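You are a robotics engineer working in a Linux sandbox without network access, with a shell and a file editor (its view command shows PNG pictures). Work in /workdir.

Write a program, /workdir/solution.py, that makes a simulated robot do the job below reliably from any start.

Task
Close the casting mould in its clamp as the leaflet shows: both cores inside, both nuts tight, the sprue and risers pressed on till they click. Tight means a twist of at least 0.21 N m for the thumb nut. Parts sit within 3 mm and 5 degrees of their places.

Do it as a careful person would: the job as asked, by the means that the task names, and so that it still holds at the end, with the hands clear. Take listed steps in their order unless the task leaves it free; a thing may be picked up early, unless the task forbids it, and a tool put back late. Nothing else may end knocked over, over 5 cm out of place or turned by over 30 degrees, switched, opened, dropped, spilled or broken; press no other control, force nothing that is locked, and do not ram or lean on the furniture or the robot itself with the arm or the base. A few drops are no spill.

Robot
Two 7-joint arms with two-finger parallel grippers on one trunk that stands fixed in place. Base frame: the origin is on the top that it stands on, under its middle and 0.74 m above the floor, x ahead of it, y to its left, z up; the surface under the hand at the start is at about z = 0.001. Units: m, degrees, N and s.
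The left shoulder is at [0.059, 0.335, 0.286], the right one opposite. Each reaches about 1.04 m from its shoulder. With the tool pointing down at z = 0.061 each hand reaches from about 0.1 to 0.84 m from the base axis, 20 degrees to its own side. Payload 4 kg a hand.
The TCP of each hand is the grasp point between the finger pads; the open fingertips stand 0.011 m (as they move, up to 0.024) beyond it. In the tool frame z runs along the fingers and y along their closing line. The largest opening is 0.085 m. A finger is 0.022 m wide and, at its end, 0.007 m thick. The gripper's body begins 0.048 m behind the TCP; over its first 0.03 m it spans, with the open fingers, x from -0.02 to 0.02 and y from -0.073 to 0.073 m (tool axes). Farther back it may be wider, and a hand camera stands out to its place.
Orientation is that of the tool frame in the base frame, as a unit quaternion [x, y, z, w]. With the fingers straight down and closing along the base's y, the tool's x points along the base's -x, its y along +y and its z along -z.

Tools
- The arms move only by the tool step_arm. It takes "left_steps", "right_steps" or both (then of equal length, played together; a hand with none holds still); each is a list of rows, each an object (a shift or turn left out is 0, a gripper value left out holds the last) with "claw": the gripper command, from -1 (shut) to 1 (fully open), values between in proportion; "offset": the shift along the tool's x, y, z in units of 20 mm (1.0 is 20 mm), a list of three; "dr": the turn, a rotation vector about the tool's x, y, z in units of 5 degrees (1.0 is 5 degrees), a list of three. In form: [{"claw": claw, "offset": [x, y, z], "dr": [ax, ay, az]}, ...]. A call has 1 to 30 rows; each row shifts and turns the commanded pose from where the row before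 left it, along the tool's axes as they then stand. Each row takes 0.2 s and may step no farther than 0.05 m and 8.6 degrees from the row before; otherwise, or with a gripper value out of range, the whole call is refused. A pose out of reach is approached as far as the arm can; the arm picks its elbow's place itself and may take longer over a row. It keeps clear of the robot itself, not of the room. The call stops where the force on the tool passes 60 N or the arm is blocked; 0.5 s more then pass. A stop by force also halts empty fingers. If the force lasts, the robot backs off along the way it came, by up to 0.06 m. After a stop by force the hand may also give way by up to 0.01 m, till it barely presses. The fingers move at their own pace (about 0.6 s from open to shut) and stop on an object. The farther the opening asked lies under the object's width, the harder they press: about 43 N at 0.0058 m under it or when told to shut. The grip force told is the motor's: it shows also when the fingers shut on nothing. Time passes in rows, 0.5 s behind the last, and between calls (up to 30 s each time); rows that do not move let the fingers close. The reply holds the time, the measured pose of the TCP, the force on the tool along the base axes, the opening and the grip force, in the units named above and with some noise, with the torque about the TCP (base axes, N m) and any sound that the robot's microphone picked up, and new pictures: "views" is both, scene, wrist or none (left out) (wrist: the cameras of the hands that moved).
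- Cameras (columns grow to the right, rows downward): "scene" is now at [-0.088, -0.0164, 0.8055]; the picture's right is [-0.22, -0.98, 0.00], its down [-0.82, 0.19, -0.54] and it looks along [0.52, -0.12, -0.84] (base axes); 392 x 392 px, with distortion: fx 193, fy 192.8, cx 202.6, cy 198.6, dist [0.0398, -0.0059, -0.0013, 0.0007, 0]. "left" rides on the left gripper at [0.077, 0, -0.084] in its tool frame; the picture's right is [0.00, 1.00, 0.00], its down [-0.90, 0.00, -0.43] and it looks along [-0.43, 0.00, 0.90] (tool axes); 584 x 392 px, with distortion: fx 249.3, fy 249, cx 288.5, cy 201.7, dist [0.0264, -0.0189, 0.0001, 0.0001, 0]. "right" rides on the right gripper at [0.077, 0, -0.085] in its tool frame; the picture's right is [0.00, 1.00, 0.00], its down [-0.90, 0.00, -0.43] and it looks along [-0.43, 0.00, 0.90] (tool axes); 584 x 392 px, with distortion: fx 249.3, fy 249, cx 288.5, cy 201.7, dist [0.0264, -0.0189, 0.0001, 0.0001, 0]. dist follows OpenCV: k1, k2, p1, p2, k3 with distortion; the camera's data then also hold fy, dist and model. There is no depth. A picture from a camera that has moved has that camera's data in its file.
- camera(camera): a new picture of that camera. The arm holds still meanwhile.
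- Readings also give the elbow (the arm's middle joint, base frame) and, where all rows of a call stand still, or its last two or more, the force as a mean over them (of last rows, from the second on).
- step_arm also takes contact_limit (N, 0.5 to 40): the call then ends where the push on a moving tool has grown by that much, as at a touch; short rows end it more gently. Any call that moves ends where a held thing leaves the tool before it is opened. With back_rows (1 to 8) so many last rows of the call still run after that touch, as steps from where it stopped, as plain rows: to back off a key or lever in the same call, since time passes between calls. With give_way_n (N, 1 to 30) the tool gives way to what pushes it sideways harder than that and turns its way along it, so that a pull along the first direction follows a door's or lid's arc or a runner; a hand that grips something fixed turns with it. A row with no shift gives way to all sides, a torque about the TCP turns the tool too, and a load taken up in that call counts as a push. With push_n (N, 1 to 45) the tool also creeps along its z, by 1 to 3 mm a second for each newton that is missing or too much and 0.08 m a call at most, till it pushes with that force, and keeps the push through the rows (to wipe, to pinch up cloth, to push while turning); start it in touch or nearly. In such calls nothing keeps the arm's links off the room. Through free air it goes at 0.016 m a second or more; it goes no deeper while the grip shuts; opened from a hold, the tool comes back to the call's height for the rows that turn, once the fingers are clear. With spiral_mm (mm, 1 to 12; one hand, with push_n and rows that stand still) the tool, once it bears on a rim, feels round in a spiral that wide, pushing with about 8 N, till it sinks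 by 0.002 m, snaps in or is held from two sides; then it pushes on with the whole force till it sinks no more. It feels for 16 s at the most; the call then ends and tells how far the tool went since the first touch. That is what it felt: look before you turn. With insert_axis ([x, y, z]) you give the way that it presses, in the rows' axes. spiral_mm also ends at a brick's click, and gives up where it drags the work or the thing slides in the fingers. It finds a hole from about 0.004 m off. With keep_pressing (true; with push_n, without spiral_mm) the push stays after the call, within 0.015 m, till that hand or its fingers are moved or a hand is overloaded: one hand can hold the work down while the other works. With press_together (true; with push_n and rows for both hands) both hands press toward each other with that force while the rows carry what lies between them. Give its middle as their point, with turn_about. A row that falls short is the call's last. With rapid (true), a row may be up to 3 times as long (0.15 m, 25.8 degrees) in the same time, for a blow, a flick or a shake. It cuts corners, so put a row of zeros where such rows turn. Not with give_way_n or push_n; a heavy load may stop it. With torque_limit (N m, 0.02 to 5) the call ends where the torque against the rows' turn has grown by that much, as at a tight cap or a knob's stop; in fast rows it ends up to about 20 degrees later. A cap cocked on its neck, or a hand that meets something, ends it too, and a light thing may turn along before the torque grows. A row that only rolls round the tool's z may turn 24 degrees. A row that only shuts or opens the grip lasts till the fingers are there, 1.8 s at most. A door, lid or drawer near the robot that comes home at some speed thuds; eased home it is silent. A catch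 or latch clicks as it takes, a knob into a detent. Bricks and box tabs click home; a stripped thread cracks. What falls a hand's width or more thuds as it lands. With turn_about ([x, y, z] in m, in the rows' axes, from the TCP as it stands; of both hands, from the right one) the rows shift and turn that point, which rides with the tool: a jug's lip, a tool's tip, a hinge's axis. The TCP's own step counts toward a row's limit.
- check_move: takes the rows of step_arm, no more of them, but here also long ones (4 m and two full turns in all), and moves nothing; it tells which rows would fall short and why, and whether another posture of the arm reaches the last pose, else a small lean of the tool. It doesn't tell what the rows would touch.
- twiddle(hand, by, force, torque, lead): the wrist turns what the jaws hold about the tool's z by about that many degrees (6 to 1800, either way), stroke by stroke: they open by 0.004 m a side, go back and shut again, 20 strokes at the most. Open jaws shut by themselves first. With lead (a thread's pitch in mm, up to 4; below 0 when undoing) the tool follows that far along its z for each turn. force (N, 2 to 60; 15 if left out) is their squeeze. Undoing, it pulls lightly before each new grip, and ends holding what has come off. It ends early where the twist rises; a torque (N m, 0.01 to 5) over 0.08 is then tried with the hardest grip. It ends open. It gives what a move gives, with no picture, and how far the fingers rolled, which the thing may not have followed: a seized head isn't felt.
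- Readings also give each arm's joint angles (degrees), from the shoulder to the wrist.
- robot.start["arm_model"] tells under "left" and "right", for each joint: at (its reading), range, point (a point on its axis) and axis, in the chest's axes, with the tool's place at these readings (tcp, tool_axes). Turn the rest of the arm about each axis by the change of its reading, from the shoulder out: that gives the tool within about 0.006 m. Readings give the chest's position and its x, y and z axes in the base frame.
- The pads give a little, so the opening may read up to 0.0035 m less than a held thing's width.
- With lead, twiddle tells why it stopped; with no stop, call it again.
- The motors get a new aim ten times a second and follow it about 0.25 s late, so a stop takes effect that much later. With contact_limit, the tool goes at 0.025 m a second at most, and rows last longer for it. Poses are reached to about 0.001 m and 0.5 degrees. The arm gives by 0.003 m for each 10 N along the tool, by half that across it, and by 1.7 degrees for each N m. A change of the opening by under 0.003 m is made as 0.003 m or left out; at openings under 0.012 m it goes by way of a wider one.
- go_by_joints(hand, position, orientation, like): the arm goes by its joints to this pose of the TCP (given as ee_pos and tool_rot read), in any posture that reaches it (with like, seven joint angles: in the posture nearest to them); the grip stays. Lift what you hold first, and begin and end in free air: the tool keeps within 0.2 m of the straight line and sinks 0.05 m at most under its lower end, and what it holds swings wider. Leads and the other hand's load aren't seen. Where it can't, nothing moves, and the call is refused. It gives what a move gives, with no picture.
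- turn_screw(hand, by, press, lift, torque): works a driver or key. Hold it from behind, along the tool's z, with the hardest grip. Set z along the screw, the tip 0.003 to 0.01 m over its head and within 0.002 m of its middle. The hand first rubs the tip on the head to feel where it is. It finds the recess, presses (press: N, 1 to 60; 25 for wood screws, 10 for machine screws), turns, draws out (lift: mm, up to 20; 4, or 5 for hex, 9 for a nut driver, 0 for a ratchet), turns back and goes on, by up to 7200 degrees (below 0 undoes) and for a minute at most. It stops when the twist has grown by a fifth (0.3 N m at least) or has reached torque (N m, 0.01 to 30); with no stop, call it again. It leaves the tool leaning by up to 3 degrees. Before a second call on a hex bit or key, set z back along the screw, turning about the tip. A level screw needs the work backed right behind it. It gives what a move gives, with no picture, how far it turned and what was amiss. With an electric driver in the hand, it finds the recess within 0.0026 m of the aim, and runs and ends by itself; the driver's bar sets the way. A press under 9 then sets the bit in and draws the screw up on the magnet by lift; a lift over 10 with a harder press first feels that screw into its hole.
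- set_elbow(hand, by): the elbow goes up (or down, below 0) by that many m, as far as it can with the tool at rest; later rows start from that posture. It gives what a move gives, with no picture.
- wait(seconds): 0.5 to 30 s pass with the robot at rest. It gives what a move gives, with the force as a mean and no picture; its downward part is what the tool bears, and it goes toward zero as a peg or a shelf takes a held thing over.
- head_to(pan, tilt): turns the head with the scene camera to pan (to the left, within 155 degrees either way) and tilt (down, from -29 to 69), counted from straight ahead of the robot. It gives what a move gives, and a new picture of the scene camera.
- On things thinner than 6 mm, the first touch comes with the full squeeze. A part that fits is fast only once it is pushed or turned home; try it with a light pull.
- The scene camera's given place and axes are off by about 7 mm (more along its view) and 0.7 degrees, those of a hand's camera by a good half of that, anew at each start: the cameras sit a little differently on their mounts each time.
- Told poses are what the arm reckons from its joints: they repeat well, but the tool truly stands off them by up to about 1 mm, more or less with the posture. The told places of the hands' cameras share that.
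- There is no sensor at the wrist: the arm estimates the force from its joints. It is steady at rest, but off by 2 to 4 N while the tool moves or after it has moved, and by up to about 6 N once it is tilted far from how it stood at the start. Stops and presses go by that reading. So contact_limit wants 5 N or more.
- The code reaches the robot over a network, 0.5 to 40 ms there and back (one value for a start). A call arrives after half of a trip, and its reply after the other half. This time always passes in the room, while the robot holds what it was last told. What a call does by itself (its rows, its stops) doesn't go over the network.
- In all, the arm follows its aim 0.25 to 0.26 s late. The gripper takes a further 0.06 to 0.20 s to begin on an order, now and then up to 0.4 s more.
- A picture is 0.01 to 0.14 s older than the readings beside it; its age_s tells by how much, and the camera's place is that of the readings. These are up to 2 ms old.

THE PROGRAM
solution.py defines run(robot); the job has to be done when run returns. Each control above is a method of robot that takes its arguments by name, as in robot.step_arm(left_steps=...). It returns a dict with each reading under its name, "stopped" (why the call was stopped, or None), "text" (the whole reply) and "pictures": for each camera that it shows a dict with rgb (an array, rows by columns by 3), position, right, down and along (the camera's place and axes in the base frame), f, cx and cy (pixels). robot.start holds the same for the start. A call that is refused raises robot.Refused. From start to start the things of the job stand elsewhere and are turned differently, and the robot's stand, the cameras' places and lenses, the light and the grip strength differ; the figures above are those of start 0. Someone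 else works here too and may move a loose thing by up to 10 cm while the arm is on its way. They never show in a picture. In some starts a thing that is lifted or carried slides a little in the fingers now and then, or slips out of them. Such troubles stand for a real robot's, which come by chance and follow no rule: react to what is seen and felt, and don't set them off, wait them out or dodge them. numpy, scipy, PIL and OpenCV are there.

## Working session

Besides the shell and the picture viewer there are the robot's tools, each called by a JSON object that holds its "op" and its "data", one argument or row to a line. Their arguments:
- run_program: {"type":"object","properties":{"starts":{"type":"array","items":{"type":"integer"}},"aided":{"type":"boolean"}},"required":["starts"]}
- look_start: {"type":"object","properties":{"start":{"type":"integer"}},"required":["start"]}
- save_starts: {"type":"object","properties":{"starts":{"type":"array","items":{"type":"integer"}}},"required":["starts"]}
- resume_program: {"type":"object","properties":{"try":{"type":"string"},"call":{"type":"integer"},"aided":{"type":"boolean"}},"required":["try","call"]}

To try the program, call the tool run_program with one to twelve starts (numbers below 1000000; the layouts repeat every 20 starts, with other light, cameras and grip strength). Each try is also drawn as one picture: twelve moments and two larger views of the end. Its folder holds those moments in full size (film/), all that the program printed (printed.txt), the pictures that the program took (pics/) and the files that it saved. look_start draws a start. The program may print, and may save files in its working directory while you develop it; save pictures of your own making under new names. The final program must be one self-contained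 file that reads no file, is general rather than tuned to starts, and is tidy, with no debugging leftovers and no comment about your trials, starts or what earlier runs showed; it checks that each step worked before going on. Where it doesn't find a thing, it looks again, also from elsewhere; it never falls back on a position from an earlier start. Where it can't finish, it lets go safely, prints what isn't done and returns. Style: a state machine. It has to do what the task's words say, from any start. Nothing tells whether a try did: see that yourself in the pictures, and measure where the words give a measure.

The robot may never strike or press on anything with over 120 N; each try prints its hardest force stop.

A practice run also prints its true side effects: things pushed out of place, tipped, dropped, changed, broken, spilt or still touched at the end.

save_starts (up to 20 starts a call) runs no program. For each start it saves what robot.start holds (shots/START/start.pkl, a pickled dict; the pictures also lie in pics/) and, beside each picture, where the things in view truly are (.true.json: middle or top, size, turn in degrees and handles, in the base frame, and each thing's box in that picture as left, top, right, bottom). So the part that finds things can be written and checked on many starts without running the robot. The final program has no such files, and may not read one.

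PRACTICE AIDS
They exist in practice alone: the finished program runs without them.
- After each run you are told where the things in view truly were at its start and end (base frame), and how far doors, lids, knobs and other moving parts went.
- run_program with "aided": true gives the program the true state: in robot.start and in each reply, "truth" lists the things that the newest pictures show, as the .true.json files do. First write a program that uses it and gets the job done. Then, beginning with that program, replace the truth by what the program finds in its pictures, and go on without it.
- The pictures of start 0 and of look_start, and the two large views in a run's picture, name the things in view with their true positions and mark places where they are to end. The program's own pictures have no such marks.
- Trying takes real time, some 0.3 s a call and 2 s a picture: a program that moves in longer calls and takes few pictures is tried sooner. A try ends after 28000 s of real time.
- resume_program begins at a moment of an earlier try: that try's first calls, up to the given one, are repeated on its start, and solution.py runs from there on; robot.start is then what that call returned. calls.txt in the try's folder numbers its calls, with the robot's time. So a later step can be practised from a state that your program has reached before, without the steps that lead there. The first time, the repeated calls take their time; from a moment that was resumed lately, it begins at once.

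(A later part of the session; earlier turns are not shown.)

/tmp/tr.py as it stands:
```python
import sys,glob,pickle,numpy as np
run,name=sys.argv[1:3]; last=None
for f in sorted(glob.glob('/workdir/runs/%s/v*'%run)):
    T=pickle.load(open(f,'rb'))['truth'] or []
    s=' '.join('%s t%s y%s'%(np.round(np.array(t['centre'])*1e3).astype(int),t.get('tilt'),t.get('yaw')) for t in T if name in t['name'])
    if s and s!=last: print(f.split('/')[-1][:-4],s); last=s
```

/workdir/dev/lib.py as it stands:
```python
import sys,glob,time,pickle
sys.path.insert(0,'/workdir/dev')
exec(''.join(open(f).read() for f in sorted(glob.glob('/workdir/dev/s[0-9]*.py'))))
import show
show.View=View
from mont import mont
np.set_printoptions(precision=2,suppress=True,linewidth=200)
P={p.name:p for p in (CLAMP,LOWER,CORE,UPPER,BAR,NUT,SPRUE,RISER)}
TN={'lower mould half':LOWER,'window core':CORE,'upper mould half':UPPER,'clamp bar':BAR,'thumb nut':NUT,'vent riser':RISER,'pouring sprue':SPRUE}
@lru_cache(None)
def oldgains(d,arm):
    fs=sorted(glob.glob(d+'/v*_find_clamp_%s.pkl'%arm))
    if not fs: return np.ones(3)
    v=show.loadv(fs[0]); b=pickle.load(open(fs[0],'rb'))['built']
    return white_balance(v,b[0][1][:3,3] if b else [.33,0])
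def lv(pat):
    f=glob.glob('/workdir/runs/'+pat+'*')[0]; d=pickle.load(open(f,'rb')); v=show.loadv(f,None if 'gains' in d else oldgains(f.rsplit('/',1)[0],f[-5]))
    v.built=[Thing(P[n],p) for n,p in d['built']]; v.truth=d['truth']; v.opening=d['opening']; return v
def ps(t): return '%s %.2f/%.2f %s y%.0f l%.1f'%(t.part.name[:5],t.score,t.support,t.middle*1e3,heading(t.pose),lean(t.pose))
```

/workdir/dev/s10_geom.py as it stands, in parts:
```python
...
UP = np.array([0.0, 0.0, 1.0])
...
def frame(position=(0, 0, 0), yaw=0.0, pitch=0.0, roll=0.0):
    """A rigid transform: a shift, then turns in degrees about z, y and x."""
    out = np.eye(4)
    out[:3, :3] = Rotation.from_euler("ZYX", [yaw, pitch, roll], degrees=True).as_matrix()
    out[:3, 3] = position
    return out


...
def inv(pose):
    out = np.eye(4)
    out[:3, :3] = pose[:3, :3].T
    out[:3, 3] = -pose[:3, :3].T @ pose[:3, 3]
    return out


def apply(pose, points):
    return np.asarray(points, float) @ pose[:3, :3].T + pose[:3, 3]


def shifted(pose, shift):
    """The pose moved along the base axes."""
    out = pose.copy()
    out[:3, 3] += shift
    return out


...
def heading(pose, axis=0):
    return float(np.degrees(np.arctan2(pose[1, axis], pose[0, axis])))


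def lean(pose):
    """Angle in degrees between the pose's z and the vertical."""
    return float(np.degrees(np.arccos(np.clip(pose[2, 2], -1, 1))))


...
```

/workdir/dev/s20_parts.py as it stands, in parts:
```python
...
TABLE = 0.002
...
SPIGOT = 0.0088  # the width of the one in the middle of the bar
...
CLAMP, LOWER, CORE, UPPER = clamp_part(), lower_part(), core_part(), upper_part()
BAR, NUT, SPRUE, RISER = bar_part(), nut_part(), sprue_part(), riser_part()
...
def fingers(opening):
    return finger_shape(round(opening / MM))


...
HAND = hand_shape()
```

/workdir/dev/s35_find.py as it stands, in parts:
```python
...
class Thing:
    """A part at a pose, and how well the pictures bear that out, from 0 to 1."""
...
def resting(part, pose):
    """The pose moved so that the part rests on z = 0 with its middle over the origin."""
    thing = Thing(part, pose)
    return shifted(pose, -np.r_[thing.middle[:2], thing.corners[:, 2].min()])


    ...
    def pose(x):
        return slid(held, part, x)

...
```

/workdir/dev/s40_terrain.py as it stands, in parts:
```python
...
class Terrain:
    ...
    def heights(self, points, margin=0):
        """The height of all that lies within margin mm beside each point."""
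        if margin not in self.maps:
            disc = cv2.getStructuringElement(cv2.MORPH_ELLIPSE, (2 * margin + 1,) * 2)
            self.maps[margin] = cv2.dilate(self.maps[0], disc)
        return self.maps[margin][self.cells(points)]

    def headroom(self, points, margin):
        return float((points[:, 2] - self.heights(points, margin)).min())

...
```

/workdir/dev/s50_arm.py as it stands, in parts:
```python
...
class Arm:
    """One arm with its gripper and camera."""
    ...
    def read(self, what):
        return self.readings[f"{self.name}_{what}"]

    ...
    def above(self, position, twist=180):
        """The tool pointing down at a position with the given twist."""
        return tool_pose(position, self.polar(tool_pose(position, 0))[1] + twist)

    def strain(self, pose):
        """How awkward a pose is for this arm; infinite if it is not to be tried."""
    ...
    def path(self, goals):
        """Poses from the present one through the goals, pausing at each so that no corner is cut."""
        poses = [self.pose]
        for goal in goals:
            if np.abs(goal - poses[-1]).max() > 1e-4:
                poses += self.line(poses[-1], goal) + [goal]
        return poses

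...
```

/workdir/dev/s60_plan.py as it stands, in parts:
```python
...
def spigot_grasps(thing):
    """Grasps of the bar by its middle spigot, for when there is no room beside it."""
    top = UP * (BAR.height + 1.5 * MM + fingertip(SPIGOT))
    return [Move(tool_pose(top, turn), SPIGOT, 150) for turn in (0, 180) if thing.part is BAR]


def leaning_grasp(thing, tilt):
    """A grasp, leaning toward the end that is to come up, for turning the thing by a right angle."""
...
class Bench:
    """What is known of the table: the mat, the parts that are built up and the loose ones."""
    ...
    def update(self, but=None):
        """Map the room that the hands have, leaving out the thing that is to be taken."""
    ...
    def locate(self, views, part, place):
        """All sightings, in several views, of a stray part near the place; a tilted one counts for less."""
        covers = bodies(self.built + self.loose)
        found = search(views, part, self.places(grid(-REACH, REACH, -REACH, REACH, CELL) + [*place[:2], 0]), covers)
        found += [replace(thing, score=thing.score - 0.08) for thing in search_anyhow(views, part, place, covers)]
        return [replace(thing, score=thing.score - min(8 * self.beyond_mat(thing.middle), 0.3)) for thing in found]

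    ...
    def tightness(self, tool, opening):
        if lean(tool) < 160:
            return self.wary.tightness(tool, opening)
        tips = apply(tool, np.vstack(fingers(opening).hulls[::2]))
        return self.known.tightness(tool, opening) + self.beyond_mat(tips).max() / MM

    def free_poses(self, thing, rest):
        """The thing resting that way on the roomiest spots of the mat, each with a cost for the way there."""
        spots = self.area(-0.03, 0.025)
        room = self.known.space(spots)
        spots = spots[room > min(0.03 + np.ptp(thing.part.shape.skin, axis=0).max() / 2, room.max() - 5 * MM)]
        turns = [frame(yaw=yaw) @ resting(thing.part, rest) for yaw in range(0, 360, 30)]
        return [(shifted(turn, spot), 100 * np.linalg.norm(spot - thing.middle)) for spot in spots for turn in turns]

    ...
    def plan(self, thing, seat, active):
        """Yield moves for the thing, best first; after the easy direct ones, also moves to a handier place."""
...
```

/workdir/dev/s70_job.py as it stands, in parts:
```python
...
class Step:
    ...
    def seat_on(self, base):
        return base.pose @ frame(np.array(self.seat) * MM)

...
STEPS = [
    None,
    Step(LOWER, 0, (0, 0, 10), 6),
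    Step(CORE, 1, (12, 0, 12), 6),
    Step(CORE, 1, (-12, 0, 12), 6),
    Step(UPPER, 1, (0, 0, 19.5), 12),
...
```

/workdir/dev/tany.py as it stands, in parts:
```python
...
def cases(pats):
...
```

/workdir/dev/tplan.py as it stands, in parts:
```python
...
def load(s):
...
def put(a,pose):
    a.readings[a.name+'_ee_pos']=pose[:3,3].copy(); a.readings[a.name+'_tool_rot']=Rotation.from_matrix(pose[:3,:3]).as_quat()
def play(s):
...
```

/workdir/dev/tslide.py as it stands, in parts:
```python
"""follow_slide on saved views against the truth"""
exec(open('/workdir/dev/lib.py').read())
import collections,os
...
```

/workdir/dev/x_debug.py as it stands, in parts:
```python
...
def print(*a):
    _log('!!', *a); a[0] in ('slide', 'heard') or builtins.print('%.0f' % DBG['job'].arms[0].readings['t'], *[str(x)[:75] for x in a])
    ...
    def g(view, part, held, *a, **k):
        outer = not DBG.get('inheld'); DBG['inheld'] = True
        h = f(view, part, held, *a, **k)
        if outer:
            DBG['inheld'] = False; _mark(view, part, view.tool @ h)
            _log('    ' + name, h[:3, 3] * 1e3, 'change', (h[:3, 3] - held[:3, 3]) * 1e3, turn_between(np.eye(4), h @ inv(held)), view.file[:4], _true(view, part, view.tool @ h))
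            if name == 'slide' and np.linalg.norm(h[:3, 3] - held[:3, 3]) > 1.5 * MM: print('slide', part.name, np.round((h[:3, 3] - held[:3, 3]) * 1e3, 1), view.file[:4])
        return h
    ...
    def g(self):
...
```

View /workdir/a.png

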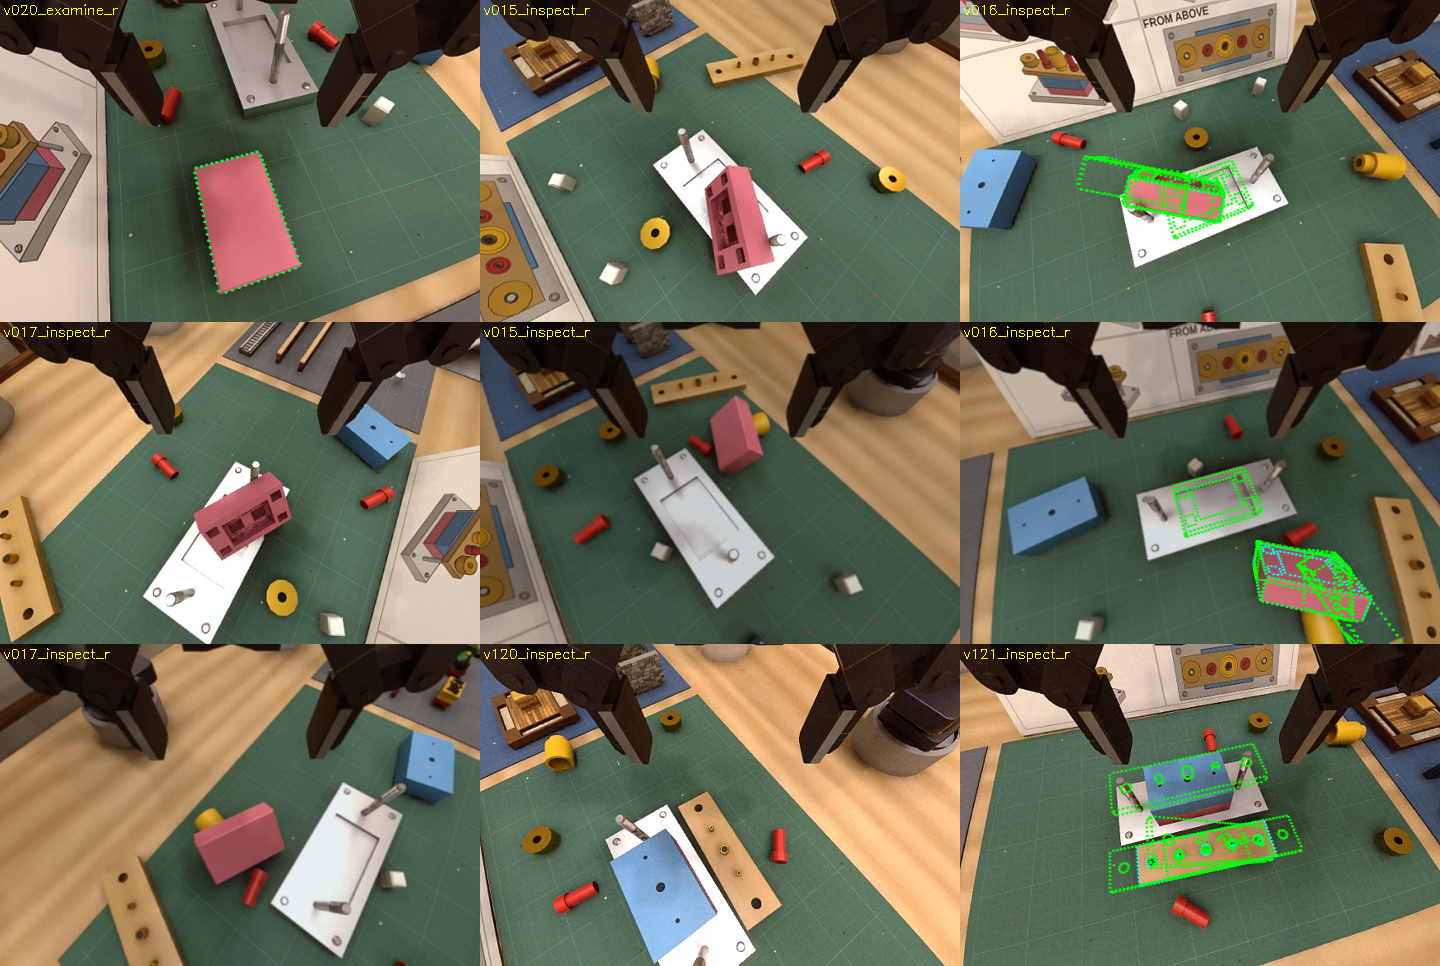

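```bash
cd /workdir; cat > dev/tcase.py <<'EOF'
exec(open('/workdir/dev/lib.py').read())
ST=pickle.load(open('/workdir/shots/0/start.pkl','rb'))
def put(a,pose):
    a.readings[a.name+'_ee_pos']=pose[:3,3].copy(); a.readings[a.name+'_tool_rot']=Rotation.from_matrix(pose[:3,:3]).as_quat()
def case(run,vs,part):
    """bench from the pictures of an inspection"""
    d=pickle.load(open(sorted(glob.glob('/workdir/runs/%s/state_*.pkl'%run))[0],'rb'))
    views=[lv('%s/v%03d'%(run,v)) for v in vs]
    arms=[Arm(None,dict(ST),n) for n in ('left','right')]
    for a in arms: put(a,a.rest)
    b=Bench(arms,d['built'][0][1],d['edges']); b.built=views[0].built
    f=[g for g in sorted(glob.glob('/workdir/runs/%s/v*survey*.pkl'%run)) if int(g.split('/')[-1][1:4])<vs[0]][-1]
    b.loose=[Thing(P[n],p,1,1) for n,p in pickle.load(open(f,'rb'))['items'] if P[n] is not part]
    T=[t for t in pickle.load(open(f,'rb'))['truth'] if t['name'] in TN]
    b.loose=[t for t in b.loose if any(TN[x['name']] is t.part and np.linalg.norm(x['centre']-t.middle)<.01 for x in T)]
    place=[np.array(t['centre']) for t in views[-1].truth if TN.get(t['name']) is part][0]
    found=b.locate(views,part,place); found.sort(key=lambda t:-t.score)
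    return b,views,found
def chain(b,thing,n=6):
    step=STEPS[len(b.built)]; seat=step.seat_on(b.built[step.base]); arm=b.arms[1]; line=''
    thing=Thing(thing.part,thing.pose); b.loose.append(thing)
    for _ in range(n):
        put(arm,arm.above(thing.middle+UP*.15))
        m=next(b.plan(thing,seat,arm),None)
        if not m: line+=' NONE'; break
        if m.arm is not arm: put(arm,arm.rest); arm=m.arm
        line+=' | %s w%.0f c%.0f t%.0f>%.0f %s'%(arm.name[0],m.width*1e3,m.cost,180-lean(thing.pose@m.grasp),180-lean(m.goal@m.grasp),'SEAT' if m.into_seat else 'l%.0f'%lean(m.goal))
        if m.into_seat: break
        thing.pose=m.goal
    b.loose.remove(thing); return line
EOF
cat > /tmp/c.py <<'EOF'
exec(open('/workdir/dev/tcase.py').read())
import os
out={}
for run,vs,part in [('028_start57',(14,15,16),LOWER),('028_start58',(15,16,17),LOWER),('028_start62',(15,16,17),LOWER),('028_start60',(119,120,121),BAR)]:
    print(run,[os.path.basename(glob.glob('/workdir/runs/%s/v%03d*'%(run,v))[0]) for v in vs])
EOF
python3 /tmp/c.py; ls runs/028_start58 runs/028_start62 runs/028_start57| grep -m12 inspect; ls runs/028_start60 | grep inspect | tr '\n' ' '
```

```text
028_start57 ['v014_inspect_r.pkl', 'v015_inspect_r.pkl', 'v016_inspect_r.pkl']
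028_start58 ['v015_inspect_r.pkl', 'v016_inspect_r.pkl', 'v017_inspect_r.pkl']
028_start62 ['v015_inspect_r.pkl', 'v016_inspect_r.pkl', 'v017_inspect_r.pkl']
028_start60 ['v119_inspect_r.pkl', 'v120_inspect_r.pkl', 'v121_inspect_r.pkl']
v014_inspect_r.pkl
v015_inspect_r.pkl
v016_inspect_r.pkl
v089_inspect_r.pkl
v090_inspect_r.pkl
v091_inspect_r.pkl
v092_inspect_r.pkl
v093_inspect_r.pkl
v094_inspect_r.pkl
v095_inspect_r.pkl
v096_inspect_r.pkl
v097_inspect_r.pkl
v014_inspect_r.pkl v015_inspect_r.pkl v016_inspect_r.pkl v021_inspect_r.pkl v022_inspect_r.pkl v023_inspect_r.pkl v032_inspect_r.pkl v033_inspect_r.pkl v034_inspect_r.pkl v043_inspect_l.pkl v044_inspect_l.pkl v045_inspect_l.pkl v063_inspect_l.pkl v064_inspect_l.pkl v065_inspect_l.pkl v070_inspect_l.pkl v071_inspect_r.pkl v072_inspect_r.pkl v089_inspect_r.pkl v090_inspect_r.pkl v091_inspect_r.pkl v092_inspect_r.pkl v093_inspect_r.pkl v094_inspect_r.pkl v095_inspect_r.pkl v096_inspect_r.pkl v097_inspect_r.pkl v098_inspect_r.pkl v099_inspect_r.pkl v100_inspect_r.pkl v101_inspect_r.pkl v102_inspect_r.pkl v103_inspect_r.pkl v104_inspect_r.pkl v105_inspect_r.pkl v106_inspect_r.pkl v107_inspect_r.pkl v108_inspect_r.pkl v109_inspect_r.pkl v110_inspect_r.pkl v111_inspect_r.pkl v112_inspect_r.pkl v113_inspect_r.pkl v114_inspect_r.pkl v115_inspect_r.pkl v116_inspect_r.pkl v117_inspect_r.pkl v118_inspect_r.pkl v119_inspect_r.pkl v120_inspect_r.pkl v121_inspect_r.pkl 
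```

```bash
cd /workdir; cat > /tmp/c.py <<'EOF'
exec(open('/workdir/dev/tcase.py').read())
out={}
for run,vs,part in [('028_start57',(14,15,16),LOWER),('028_start58',(15,16,17),LOWER),('028_start62',(15,16,17),LOWER),('028_start60',(89,90,91),BAR),('028_start60',(70,71,72),UPPER)]:
    b,views,found=case(run,vs,part)
    print(run,[(t['centre'],t.get('tilt')) for t in views[-1].truth if TN.get(t['name']) is part],[ps(t) for t in found[:3]], 'up',found[0].pose[2,:3])
    print('   ',[ps(t)[:28] for t in b.loose])
    print('   ',chain(b,found[0]))
    out[run+part.name[:2]]=dict(clamp=b.built[0].pose,edges=b.edges,built=[(t.part.name,t.pose) for t in b.built],loose=[(t.part.name,t.pose) for t in b.loose],thing=(part.name,found[0].pose))
pickle.dump(out,open('/workdir/dev/cases.pkl','wb'))
EOF
python3 /tmp/c.py; grep -v "^ *[0-9.]* *fit" runs/028_start60/log.txt | awk '$1>164 && $1<260' | cut -c1-330
```

```text
028_start57 [([0.182, 0.159, 0.014], 180)] ['lower 0.62/0.81 [182.28 159.04  12.37] y-14 l179.9', 'lower 0.41/0.83 [182.23 158.92  11.61] y166 l178.7', 'lower 0.39/0.42 [182.28 159.04  12.38] y166 l0.1'] up [ 0.  0. -1.]
    ['thumb 1.00/1.00 [ 299.59 -10', 'thumb 1.00/1.00 [445.77  27.', 'upper 1.00/1.00 [171.07  76.', 'riser 1.00/1.00 [437.63  98.', 'sprue 1.00/1.00 [411.19 -80.', 'core 1.00/1.00 [ 408.13 -165', 'core 1.00/1.00 [259.19 162.3', 'riser 1.00/1.00 [255.26  52.', 'clamp 1.00/1.00 [ 170.45 -11']
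     | r w80 c261 t0>0 l180 | r w50 c184 t0>0 l180 | r w50 c184 t0>0 l180 | r w50 c184 t0>0 l180 | r w50 c184 t0>0 l180 | r w50 c184 t0>0 l180
028_start58 [([0.398, 0.069, 0.043], 60)] ['lower 0.61/0.86 [398.71  69.46  42.97] y-120 l60.5', 'lower 0.58/0.83 [398.76  69.49  43.03] y-120 l119.5', 'lower 0.15/0.30 [396.28  71.14  29.94] y60 l0.0'] up [-0.1  -0.86  0.49]
    ['thumb 1.00/1.00 [461.84  27.', 'upper 1.00/1.00 [477.61 252.', 'core 1.00/1.00 [509.98 -84.4', 'thumb 1.00/1.00 [233.15 150.', 'riser 1.00/1.00 [515.   173.', 'sprue 1.00/1.00 [ 354.87 -15', 'riser 1.00/1.00 [277.2   81.', 'core 1.00/1.00 [510.03  31.5', 'clamp 1.00/1.00 [217.24 -78.']
     NONE
028_start62 [([0.246, -0.059, 0.029], 133)] ['lower 0.59/0.87 [245.9  -57.55  28.14] y63 l129.3', 'lower 0.31/0.50 [245.91 -57.55  28.17] y63 l50.7', 'lower 0.16/0.34 [245.02 -58.07  14.69] y-117 l179.9'] up [-0.01 -0.77 -0.63]
    ['core 1.00/1.00 [389.78   4.4', 'thumb 1.00/1.00 [ 455.69 -15', 'upper 1.00/1.00 [374.17 160.', 'thumb 1.00/1.00 [ 367.74 -17', 'riser 1.00/1.00 [440.4  -63.', 'clamp 1.00/1.00 [ 221.99 -17', 'sprue 1.00/1.00 [225.98 -31.', 'riser 1.00/1.00 [279.06 -84.', 'core 1.00/1.00 [260.05 137.7']
     NONE
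028_start60 [([0.276, -0.008, 0.011], 0)] ['clamp 0.87/0.94 [276.67  -8.96   6.23] y88 l0.2', 'clamp 0.79/0.94 [276.57  -8.97   5.95] y88 l0.4', 'clamp 0.14/0.43 [278.74  47.78   5.73] y88 l0.1'] up [-0. -0.  1.]
    ['riser 1.00/1.00 [419.31 -51.', 'thumb 1.00/1.00 [ 237.09 -20', 'sprue 1.00/1.00 [ 384.52 -23', 'thumb 1.00/1.00 [ 434.5  -12', 'riser 1.00/1.00 [224.12  19.']
     NONE
028_start60 [([0.293, 0.182, 0.042], 90)] ['upper 0.74/0.84 [289.38 183.51  43.03] y76 l90.0', 'upper 0.71/0.89 [293.36 181.28  43.13] y36 l90.1', 'upper 0.45/0.60 [290.   183.13  43.03] y106 l90.3'] up [-1.  0. -0.]
    ['riser 1.00/1.00 [418.56 -53.', 'thumb 1.00/1.00 [ 433.22 -12', 'thumb 1.00/1.00 [ 234.99 -20', 'clamp 1.00/1.00 [ 216.59 -10', 'sprue 1.00/1.00 [ 382.25 -23', 'riser 1.00/1.00 [223.78  19.']
     | r w50 c189 t0>0 l90 | r w50 c47 t45>45 l0 | r w50 c41 t0>0 SEAT
 165.2 !! INJECT core [338.   6.  46.]
 165.2 !! carry: the core is not between the fingers
 165.2 recover r core
 167.9 inspect r core
 182.3     -> survey cpu 5.1
 182.3 survey r core
 193.1     loose riser 0.99 (420 -53) l94, thumb 0.91 (435 -128) l0, thumb 0.89 (238 -207) l0, upper 0.87 (374 164) l0, sprue 0.85 (385 -234) l90, clamp 0.81 (218 -111) l0, core 0.79 (329 89) l0, riser 0.72 (225 19) l94, core 0.32 (201 277) l0, core 0.31 (369 25) l90, core 0.28 (369 -32) l90, core 0.25 (344 5) l0 cpu 11.3 v024
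 193.1 examine r core
 209.1     target core 1.10 [329.3 89.1 1.9] y24.8 l0.1 cpu 1.1 v025 TRUE-est [-0.29  0.91  0.58] tilt 0
 209.1 choose r core
 209.1     plan r cost 56 op 27 tw 237>220 tilt 0 seat cpu 0.1
 209.1 approach r core
 213.2 grasp r core
 214.8       {'contact_limit': 9} [329.9 89.1 43.3] y-65.4 l179.8 F [-1.6, 1.9, 1.5] T [-0.29, -0.41, -0.17] op 0.0275 0.1  
 215.9     held [-0.02 -0.39 41.19] change [-0.16 -0.39  0.  ] [ 0.01 -0.01 -0.01] v027 TRUE-est [-0.47  0.99  0.49] tilt 2
 215.9 carry r core
 220.1     SHORT [328.8 88.8 58.8] y-65.3 l179.8 [  0.5   57.31 237.34] -> ['[328.8 88.8 136.5] y-65.3 l179.8', '[338.6 6.3 136.5] y-90.0 l180.0', '[338.6 6.3 83.2] y-90.0 l180.0'] [  0.44  50.45 219.55] at [338.4 8.4 88.9] y-89.8 l179.8 [22.6, 42.0, -43.2, 104.3, 37.2, 49.0, 6.2] [0.319, -0.23, 0.6021] ["right joints allow a tu
 220.1 !! carry: the right arm fell short of its goal (None)
 220.1 recover r core
 221.0 carry r core
 223.4 align r core
 223.4     slide [-0.02 -0.39 41.07] change [-0.    0.   -0.12] [-0.  0.  0.] v028 TRUE-est [0.1  0.8  0.17] tilt 2
 229.2 insert r core
 230.4       {'contact_limit': 6} [339.1 6.5 69.6] y-90.0 l179.7 F [1.2, -0.4, 4.7] T [-0.13, -0.07, -0.27] op 0.0128 40.9  stops so far: 1, the hardest at 60 N | stopped in row 4 (right hand): the force on the tool passed its limit at 60 N (the readings are from after the stop)
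 231.5       {'push_n': 10} [339.0 6.9 69.1] y-90.0 l179.8 F [0.4, -1.0, 9.7] T [-0.16, -0.08, -0.26] op 0.0128 40.9  stops so far: 1, the hardest at 60 N
 231.5     slide [-4.31 -0.39 40.8 ] change [-4.29 -0.   -0.27] [  0.   -10.94  -0.  ] v029 TRUE-est [ 0.44  1.32 -4.6 ] tilt 0
 231.5 !! slide core [-4.3 -0.  -0.3] v029
 248.3       {'push_n': 10, 'spiral_mm': 3} [338.4 6.7 69.1] y-91.4 l179.7 F [3.2, -0.3, 10.3] T [-0.32, -0.21, -0.08] op 0.0128 41.2  the right tool went since the first touch: [-0.0006, -0.0002, 0.0001] | stops so far: 1, the hardest at 60 N
 248.3     slide [-4.29 -0.39 42.17] change [ 0.02 -0.    1.37] [-0. -0.  0.] v030 TRUE-est [-0.04  1.36 -3.22] tilt 0
 248.3 !! insert: the core did not go into its seat
 248.3 recover r core
 249.3 carry r core
 253.6 set_down r core
 253.6     slide [-4.08 -0.39 40.76] change [ 0.21  0.   -1.41] [ 0.   -0.01 -0.  ] v031 TRUE-est [ 0.73  0.22 19.2 ] tilt 11
 256.8       {'contact_limit': 7} [331.0 85.8 44.4] y-65.0 l169.1 F [-1.9, 0.1, 1.6] T [0.06, -0.3, -0.2] op 0.0128 41.1  stops so far: 1, the hardest at 60 N | stopped in row 6 (right hand): the force on the tool changed by as much as was asked
 257.9 inspect r core
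```

```bash
cd /workdir; python3 dev/show.py runs/028_start60/v02[1-3]*.pkl runs/028_start60/v02[89]*.pkl runs/028_start60/v032*.pkl -c 3 -s 480 -F -n; python3 /tmp/tr.py 028_start60 "window core" | head -20; grep -v "^ *[0-9.]* *fit" runs/028_start60/log.txt | awk '$1>256 && $1<345' | cut -c1-200 | head -50
```

```text
v000_find_clamp_l [329  90  14] t0 y-66.0 [284  -8  14] t0 y-108.0
v020_grasp_r [329  90  14] t0 y-66.0 [284  -8  14] t1 y-107.0
v021_inspect_r [329  90  14] t0 y-66.0 [340   6  37] t17 y0.0
v027_grasp_r [329  90  14] t2 y-66.0 [340   6  37] t17 y0.0
v028_align_r [340   8  58] t2 y-90.0 [338   7  35] t1 y0.0
v029_insert_r [339   8  59] t0 y-90.0 [339   6  35] t0 y0.0
v030_insert_r [338   8  59] t0 y-91.0 [338   6  35] t0 y0.0
v031_set_down_r [330  89  50] t11 y-65.0 [338   6  36] t0 y0.0
v032_inspect_r [321 106   9] t90 y115.0 [338   6  36] t0 y0.0
v038_grasp_l [322 106   9] t90 y-153.0 [338   6  36] t0 y0.0
v039_set_down_l [ 445 -192   26] t90 y109.0 [338   6  36] t0 y0.0
v040_examine_l [ 445 -192    9] t90 y92.0 [338   6  36] t0 y0.0
v042_grasp_l [ 445 -192    9] t90 y-146.0 [338   6  36] t0 y0.0
v043_inspect_l [243  -8   9] t90 y116.0 [338   6  36] t0 y0.0
v047_grasp_l [244  -8   9] t90 y-70.0 [338   6  36] t0 y0.0
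v048_set_down_l [ 444 -192   25] t90 y83.0 [338   6  36] t0 y0.0
v049_examine_l [ 443 -192    9] t90 y123.0 [338   6  36] t0 y0.0
v051_grasp_l [ 443 -192    9] t90 y-150.0 [338   6  36] t0 y0.0
v052_set_down_l [193 -42  31] t2 y-30.0 [338   6  36] t0 y0.0
v053_examine_l [192 -41  14] t0 y-30.0 [338   6  36] t0 y0.0
 256.8       {'contact_limit': 7} [331.0 85.8 44.4] y-65.0 l169.1 F [-1.9, 0.1, 1.6] T [0.06, -0.3, -0.2] op 0.0128 41.1  stops so far: 1, the hardest at 60 N | stopped in row 6 (right hand): the forc
 257.9 inspect r core
 274.4     -> accept cpu 7.2
 274.4 survey r core
 287.2     loose riser 0.98 (420 -53) l94, core 0.90 (321 106) l90, thumb 0.89 (435 -128) l0, upper 0.88 (374 164) l0, thumb 0.88 (237 -207) l0, sprue 0.87 (385 -234) l90, clamp 0.82 (218 -111) l0, ri
 287.2 examine r core
 313.3     target core 1.09 [326.5 95.8 8.6] y115.4 l90.0 cpu 1.7 v036 TRUE-est [-0.6  -0.2   0.43] tilt 90
 313.3 choose l core
 313.3     plan l cost 155 op 27 tw 156>174 tilt 0 [450.0 -202.6 8.5] y120.0 l90.0 cpu 1.3
 313.3 approach l core
 320.6 grasp l core
 322.4       {'contact_limit': 9} [320.2 109.0 27.7] y115.4 l179.5 F [0.4, 0.1, 2.0] T [-0.14, 0.11, -0.22] op 0.0272 0.1  stops so far: 1, the hardest at 60 N
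 323.5     held [14.98 -0.2  19.58] change [ 0.3 -0.2 -0. ] [ 0.    0.   -0.01] v038 TRUE-est [ 0.04 -0.08  0.89] tilt 90
 323.5 carry l core
 329.3 set_down l core
 329.3     slide [15.01 -0.18 22.25] change [0.03 0.02 2.67] [-0.   -0.03  0.01] v039 TRUE-est [-0.38  0.63  3.13] tilt 90
 329.3 !! slide core [0.  0.  2.7] v039
 333.7       {'contact_limit': 7} [442.6 -188.9 28.8] y119.8 l179.7 F [0.6, -0.4, 1.4] T [0.07, 0.06, 0.14] op 0.0128 40.2  stops so far: 1, the hardest at 60 N
 334.7 examine l core
 337.7     target core 1.08 [450.4 -202.1 8.9] y120.1 l90.0 cpu 0.5 v040 TRUE-est [0.4  0.18 0.13] tilt 90
 337.7 choose l core
 337.7     plan l cost 43 op 27 tw 171>205 tilt 45 [194.2 -42.7 2.0] y150.0 l0.0 cpu 0.2
 337.7 approach l core
 344.0 grasp l core
```

View /workdir/a.png

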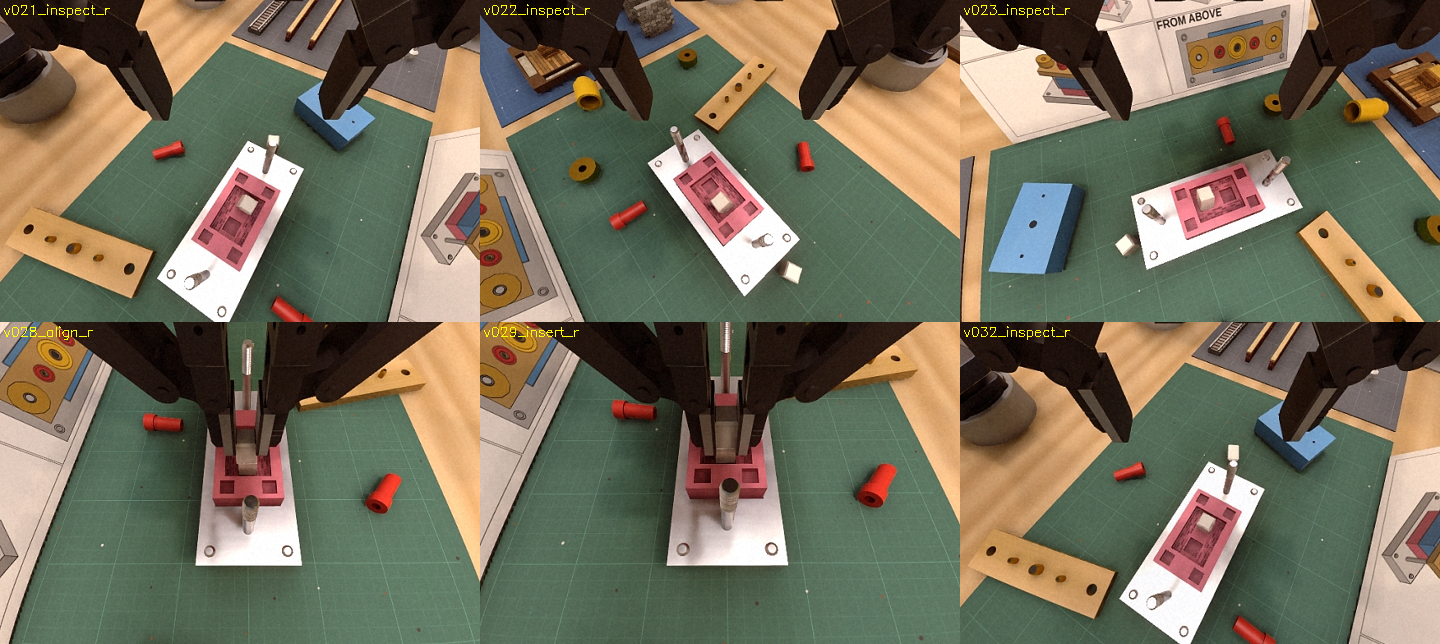

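```bash
cd /workdir; awk '$1>167 && $1<183' runs/028_start60/log.txt | cut -c1-170 | head -30; cat dev/tany.py; cat > /tmp/c2.py <<'EOF'
exec(open('/workdir/dev/tcase.py').read())
C=pickle.load(open('/workdir/dev/cases.pkl','rb'))
def bench(k):
    c=C[k]; arms=[Arm(None,dict(ST),n) for n in ('left','right')]
    for a in arms: put(a,a.rest)
    b=Bench(arms,c['clamp'],c['edges']); b.built=[Thing(P[n],p) for n,p in c['built']]; b.loose=[Thing(P[n],p) for n,p in c['loose']]; b.update()
    return b,Thing(P[c['thing'][0]],c['thing'][1])
b,t=bench('028_start60cl')
for m in spigot_grasps(t):
    tool=t.pose@m.grasp
    for op in (SPIGOT+.014,SPIGOT+.007):
        h,p=apply(tool,HAND.skin),apply(tool,fingers(op).skin)
        print(b.known.headroom(h,4)*1e3,b.known.headroom(p,1)*1e3,b.tightness(tool,op),[a.strain(tool) for a in b.arms], apply(inv(b.built[0].pose),p[(p[:,2]-b.known.heights(p,1)).argmin()])*1e3)
print(apply(inv(b.built[0].pose),t.middle)*1e3)
b,t=bench('028_start57lo')
t.pose=shifted(frame(yaw=-90)@resting(LOWER,frame(pitch=180)),[.401,.212,TABLE])
for turn in LOWER.symmetries:
  same=Thing(LOWER,t.pose@turn)
  for tilt in (35,45,55):
    tool=same.pose@leaning_grasp(same,tilt).grasp
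    h,p=apply(tool,HAND.skin),apply(tool,fingers(.064).skin)
    print(tilt,b.wary.headroom(h,4)*1e3,b.wary.headroom(p,1)*1e3,[a.strain(tool) for a in b.arms], lean(frame(pitch=90)@inv(same.pose)@tool))
EOF
python3 /tmp/c2.py
```

```text
 167.9 inspect r core
 182.3     fit3 core 0.00/0.00 [331.2 83.7 2.3] y-69.0 l23.0 moved [-0.64  0.42 -4.13] v023 TRUE-est [-0.35  2.16  1.11] tilt 0
 182.3     fit3 core 0.24/0.38 [328.4 90.6 19.2] y113.1 l33.0 moved [-0.42 -0.57 -1.06] v023 TRUE-est [ -0.01   5.65 -14.84] tilt 0
 182.3     fit3 core 0.16/0.35 [327.0 84.2 29.9] y-128.6 l18.2 moved [-2.02 -1.14  0.37] v023 TRUE-est [  2.6    9.36 -26.79] tilt 0
 182.3     fit3 core 0.29/0.44 [303.8 -78.1 23.7] y-179.4 l103.2 moved [ 0.52  0.03 -1.64] v023 TRUE-est [25.12 85.41 15.96] tilt 17
 182.3     fit3 core 0.15/0.46 [338.3 5.8 24.3] y88.7 l0.2 moved [ 0.09 -0.49  0.34] v023 TRUE-est [1.74 0.18 1.16] tilt 17
 182.3     -> survey cpu 5.1
 182.3 survey r core
exec(open('/workdir/dev/lib.py').read())
import re,os
def cases(pats):
    for d in sorted(sum((glob.glob('/workdir/runs/'+p) for p in pats),[])):
        run=d.split('/')[-1]; fs=[f.split('/')[-1] for f in sorted(glob.glob(d+'/v*'))]
        L=open(d+'/log.txt').read()
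        parts=re.findall(r'[\d.]+ inspect [lr] (.*)',L); groups=[]
        for i,f in enumerate(fs):
            if 'inspect' in f:
                if groups and len(groups[-1])<3 and groups[-1][-1]==fs[i-1]: groups[-1].append(f)
                else: groups.append([f])
        for name,g in zip(parts,groups):
            if len(g)<2: continue
            vs=[lv(run+'/'+f[:4]) for f in g]; part=P[name]
            place=np.mean([(v.tool@frame([0.03,0,0]))[:3,3] for v in vs],0)
            T={tuple(t['centre']):t for v in vs for t in v.truth or [] if t['name'] in TN}
            free=[t for t in T.values() if not any(b.part is TN[t['name']] and np.linalg.norm(b.middle-t['centre'])<.004 for b in vs[0].built)]
            mine=sorted([t for t in free if TN[t['name']] is part],key=lambda t:np.linalg.norm((t['centre']-place)[:2]))
            if not mine or np.abs((mine[0]['centre']-place)[:2]).max()>.11: continue
            twins=[(part.shape,shifted(frame(t['centre']),-UP*part.height/2)) for t in mine[1:] if t['tilt']<20 and np.linalg.norm(np.subtract(t['centre'],mine[0]['centre']))>.01]
            yield run+'/'+g[0][:4],vs,part,place,bodies(vs[0].built)+twins,mine[0]
if __name__=='__main__':
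    ims=[]; seen=set()
    for name,vs,part,place,covers,true in cases(sys.argv[1].split(',')):
        key=(name[:11],part.name,tuple(np.round(np.array(true['centre'])*200)),true['tilt']//10)
        if key in seen or len(sys.argv)>2 and sys.argv[2] not in part.name+name: continue
        seen.add(key); t0=time.time(); b=Bench([],vs[0].built[0].pose,(-.166,.154,-.238,.238)); b.built=vs[0].built
        b.loose=[Thing(part,c[1]) for c in covers[len(b.built):]]; r=sorted(b.locate(vs,part,place),key=lambda t:-t.score)
        r=r if isinstance(r,list) else [r]
        t=r[0] if r else None
        if t is None: print(name,part.name[:5],'NONE',true['centre'],true['tilt']); continue
        e=np.array(true['centre'])-t.middle; dl=lean(t.pose)-true['tilt']
        if part is CORE: dl=min(abs(dl),abs(180-lean(t.pose)-true['tilt']))
        bad=np.linalg.norm(e[:2])>.003 or abs(dl)>8
        print(name[4:],'BAD' if bad else '   ',ps(t),'err',np.round(e*1e3,1),'true tilt',true['tilt'],'| next',[ '%.2f l%.0f d%.0f'%(o.score,lean(o.pose),1e3*np.linalg.norm(o.middle-t.middle)) for o in r if np.linalg.norm(o.middle-t.middle)>.003 or abs(lean(o.pose)-lean(t.pose))>8][:2],'%.1fs'%(time.time()-t0))
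        if bad: ims+=[show.overlay(v,[(part.name,t.pose)],250,30) for v in vs]
    if ims: mont(ims[:24],'/workdir/a.png',6,rot=False)
55.23736835670448 -10.798950258425782 inf [np.float64(5.405055816345625), np.float64(22.254116703778138)] [14.41 24.71 47.2 ]
55.23736835670448 -11.09999402332422 inf [np.float64(5.405055816345625), np.float64(22.254116703778138)] [14.44 25.57 46.9 ]
55.237368356704465 -10.798950258425782 inf [np.float64(23.309464622670806), np.float64(3.374402129685697)] [14.41 24.71 47.2 ]
55.237368356704465 -11.099994023324227 inf [np.float64(23.309464622670806), np.float64(3.374402129685697)] [14.44 25.57 46.9 ]
[-3.26 61.5   4.23]
35 51.50914234690707 4.807024429741905 [inf, np.float64(6.0742885374802205)] 124.99999999999999
45 36.80235860343876 4.450430375164162 [inf, np.float64(12.723713067390117)] 134.99999999999997
55 10.714050342274687 4.025458129523398 [inf, inf] 145.0
35 -24.40050189537174 4.807024429741902 [inf, inf] 124.99999999999996
45 -41.87988645686921 4.450430375164158 [inf, inf] 134.99999999999997
55 -60.45068556074038 -33.09236732427807 [inf, inf] 144.99999999999997
```

```bash
cd /workdir; mkdir -p bak/c6 && cp dev/s[0-9]*.py dev/x_debug.py bak/c6/; python3 - <<'EOF'
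s=open('/tmp/c2.py').read()
i=s.index("C=pickle"); j=s.index("b,t=bench('028_start60cl')")
open('/workdir/dev/tcase.py','a').write(s[i:j])
EOF
cat > /tmp/c3.py <<'EOF'
exec(open('/workdir/dev/tcase.py').read())
b,t=bench('028_start57lo')
t.pose=shifted(frame(yaw=-90)@resting(LOWER,frame(pitch=180)),[.401,.212,TABLE])
goals=b.free_poses(t,frame(pitch=90)); print(len(goals)//12, [g[0][:2,3].round(2) for g in goals[::12]])
for tilt in (35,45):
    g=leaning_grasp(t,tilt).grasp
    for goal,c in goals:
        tool=goal@g; s=b.arms[1].strain(tool)
        if s<np.inf:
            h,p=apply(tool,HAND.skin),apply(tool,fingers(.059).skin)
            print(tilt,goal[:2,3],heading(goal,1),s,b.wary.headroom(h,4)*1e3,b.wary.headroom(p,1)*1e3)
EOF
python3 /tmp/c3.py
```

```text
11 [array([0.19, 0.24]), array([0.21, 0.24]), array([0.29, 0.24]), array([0.31, 0.21]), array([0.31, 0.24]), array([0.34, 0.21]), array([0.34, 0.24]), array([0.36, 0.21]), array([0.36, 0.24]), array([0.39, 0.21]), array([0.39, 0.24])]
45 [0.21 0.24] -90.00000000000001 52.84808005732815 42.443456310225336 -6.574691509049657
45 [0.24 0.24] -90.00000000000001 58.08343620065074 42.443456310225336 -6.574691509049657
```

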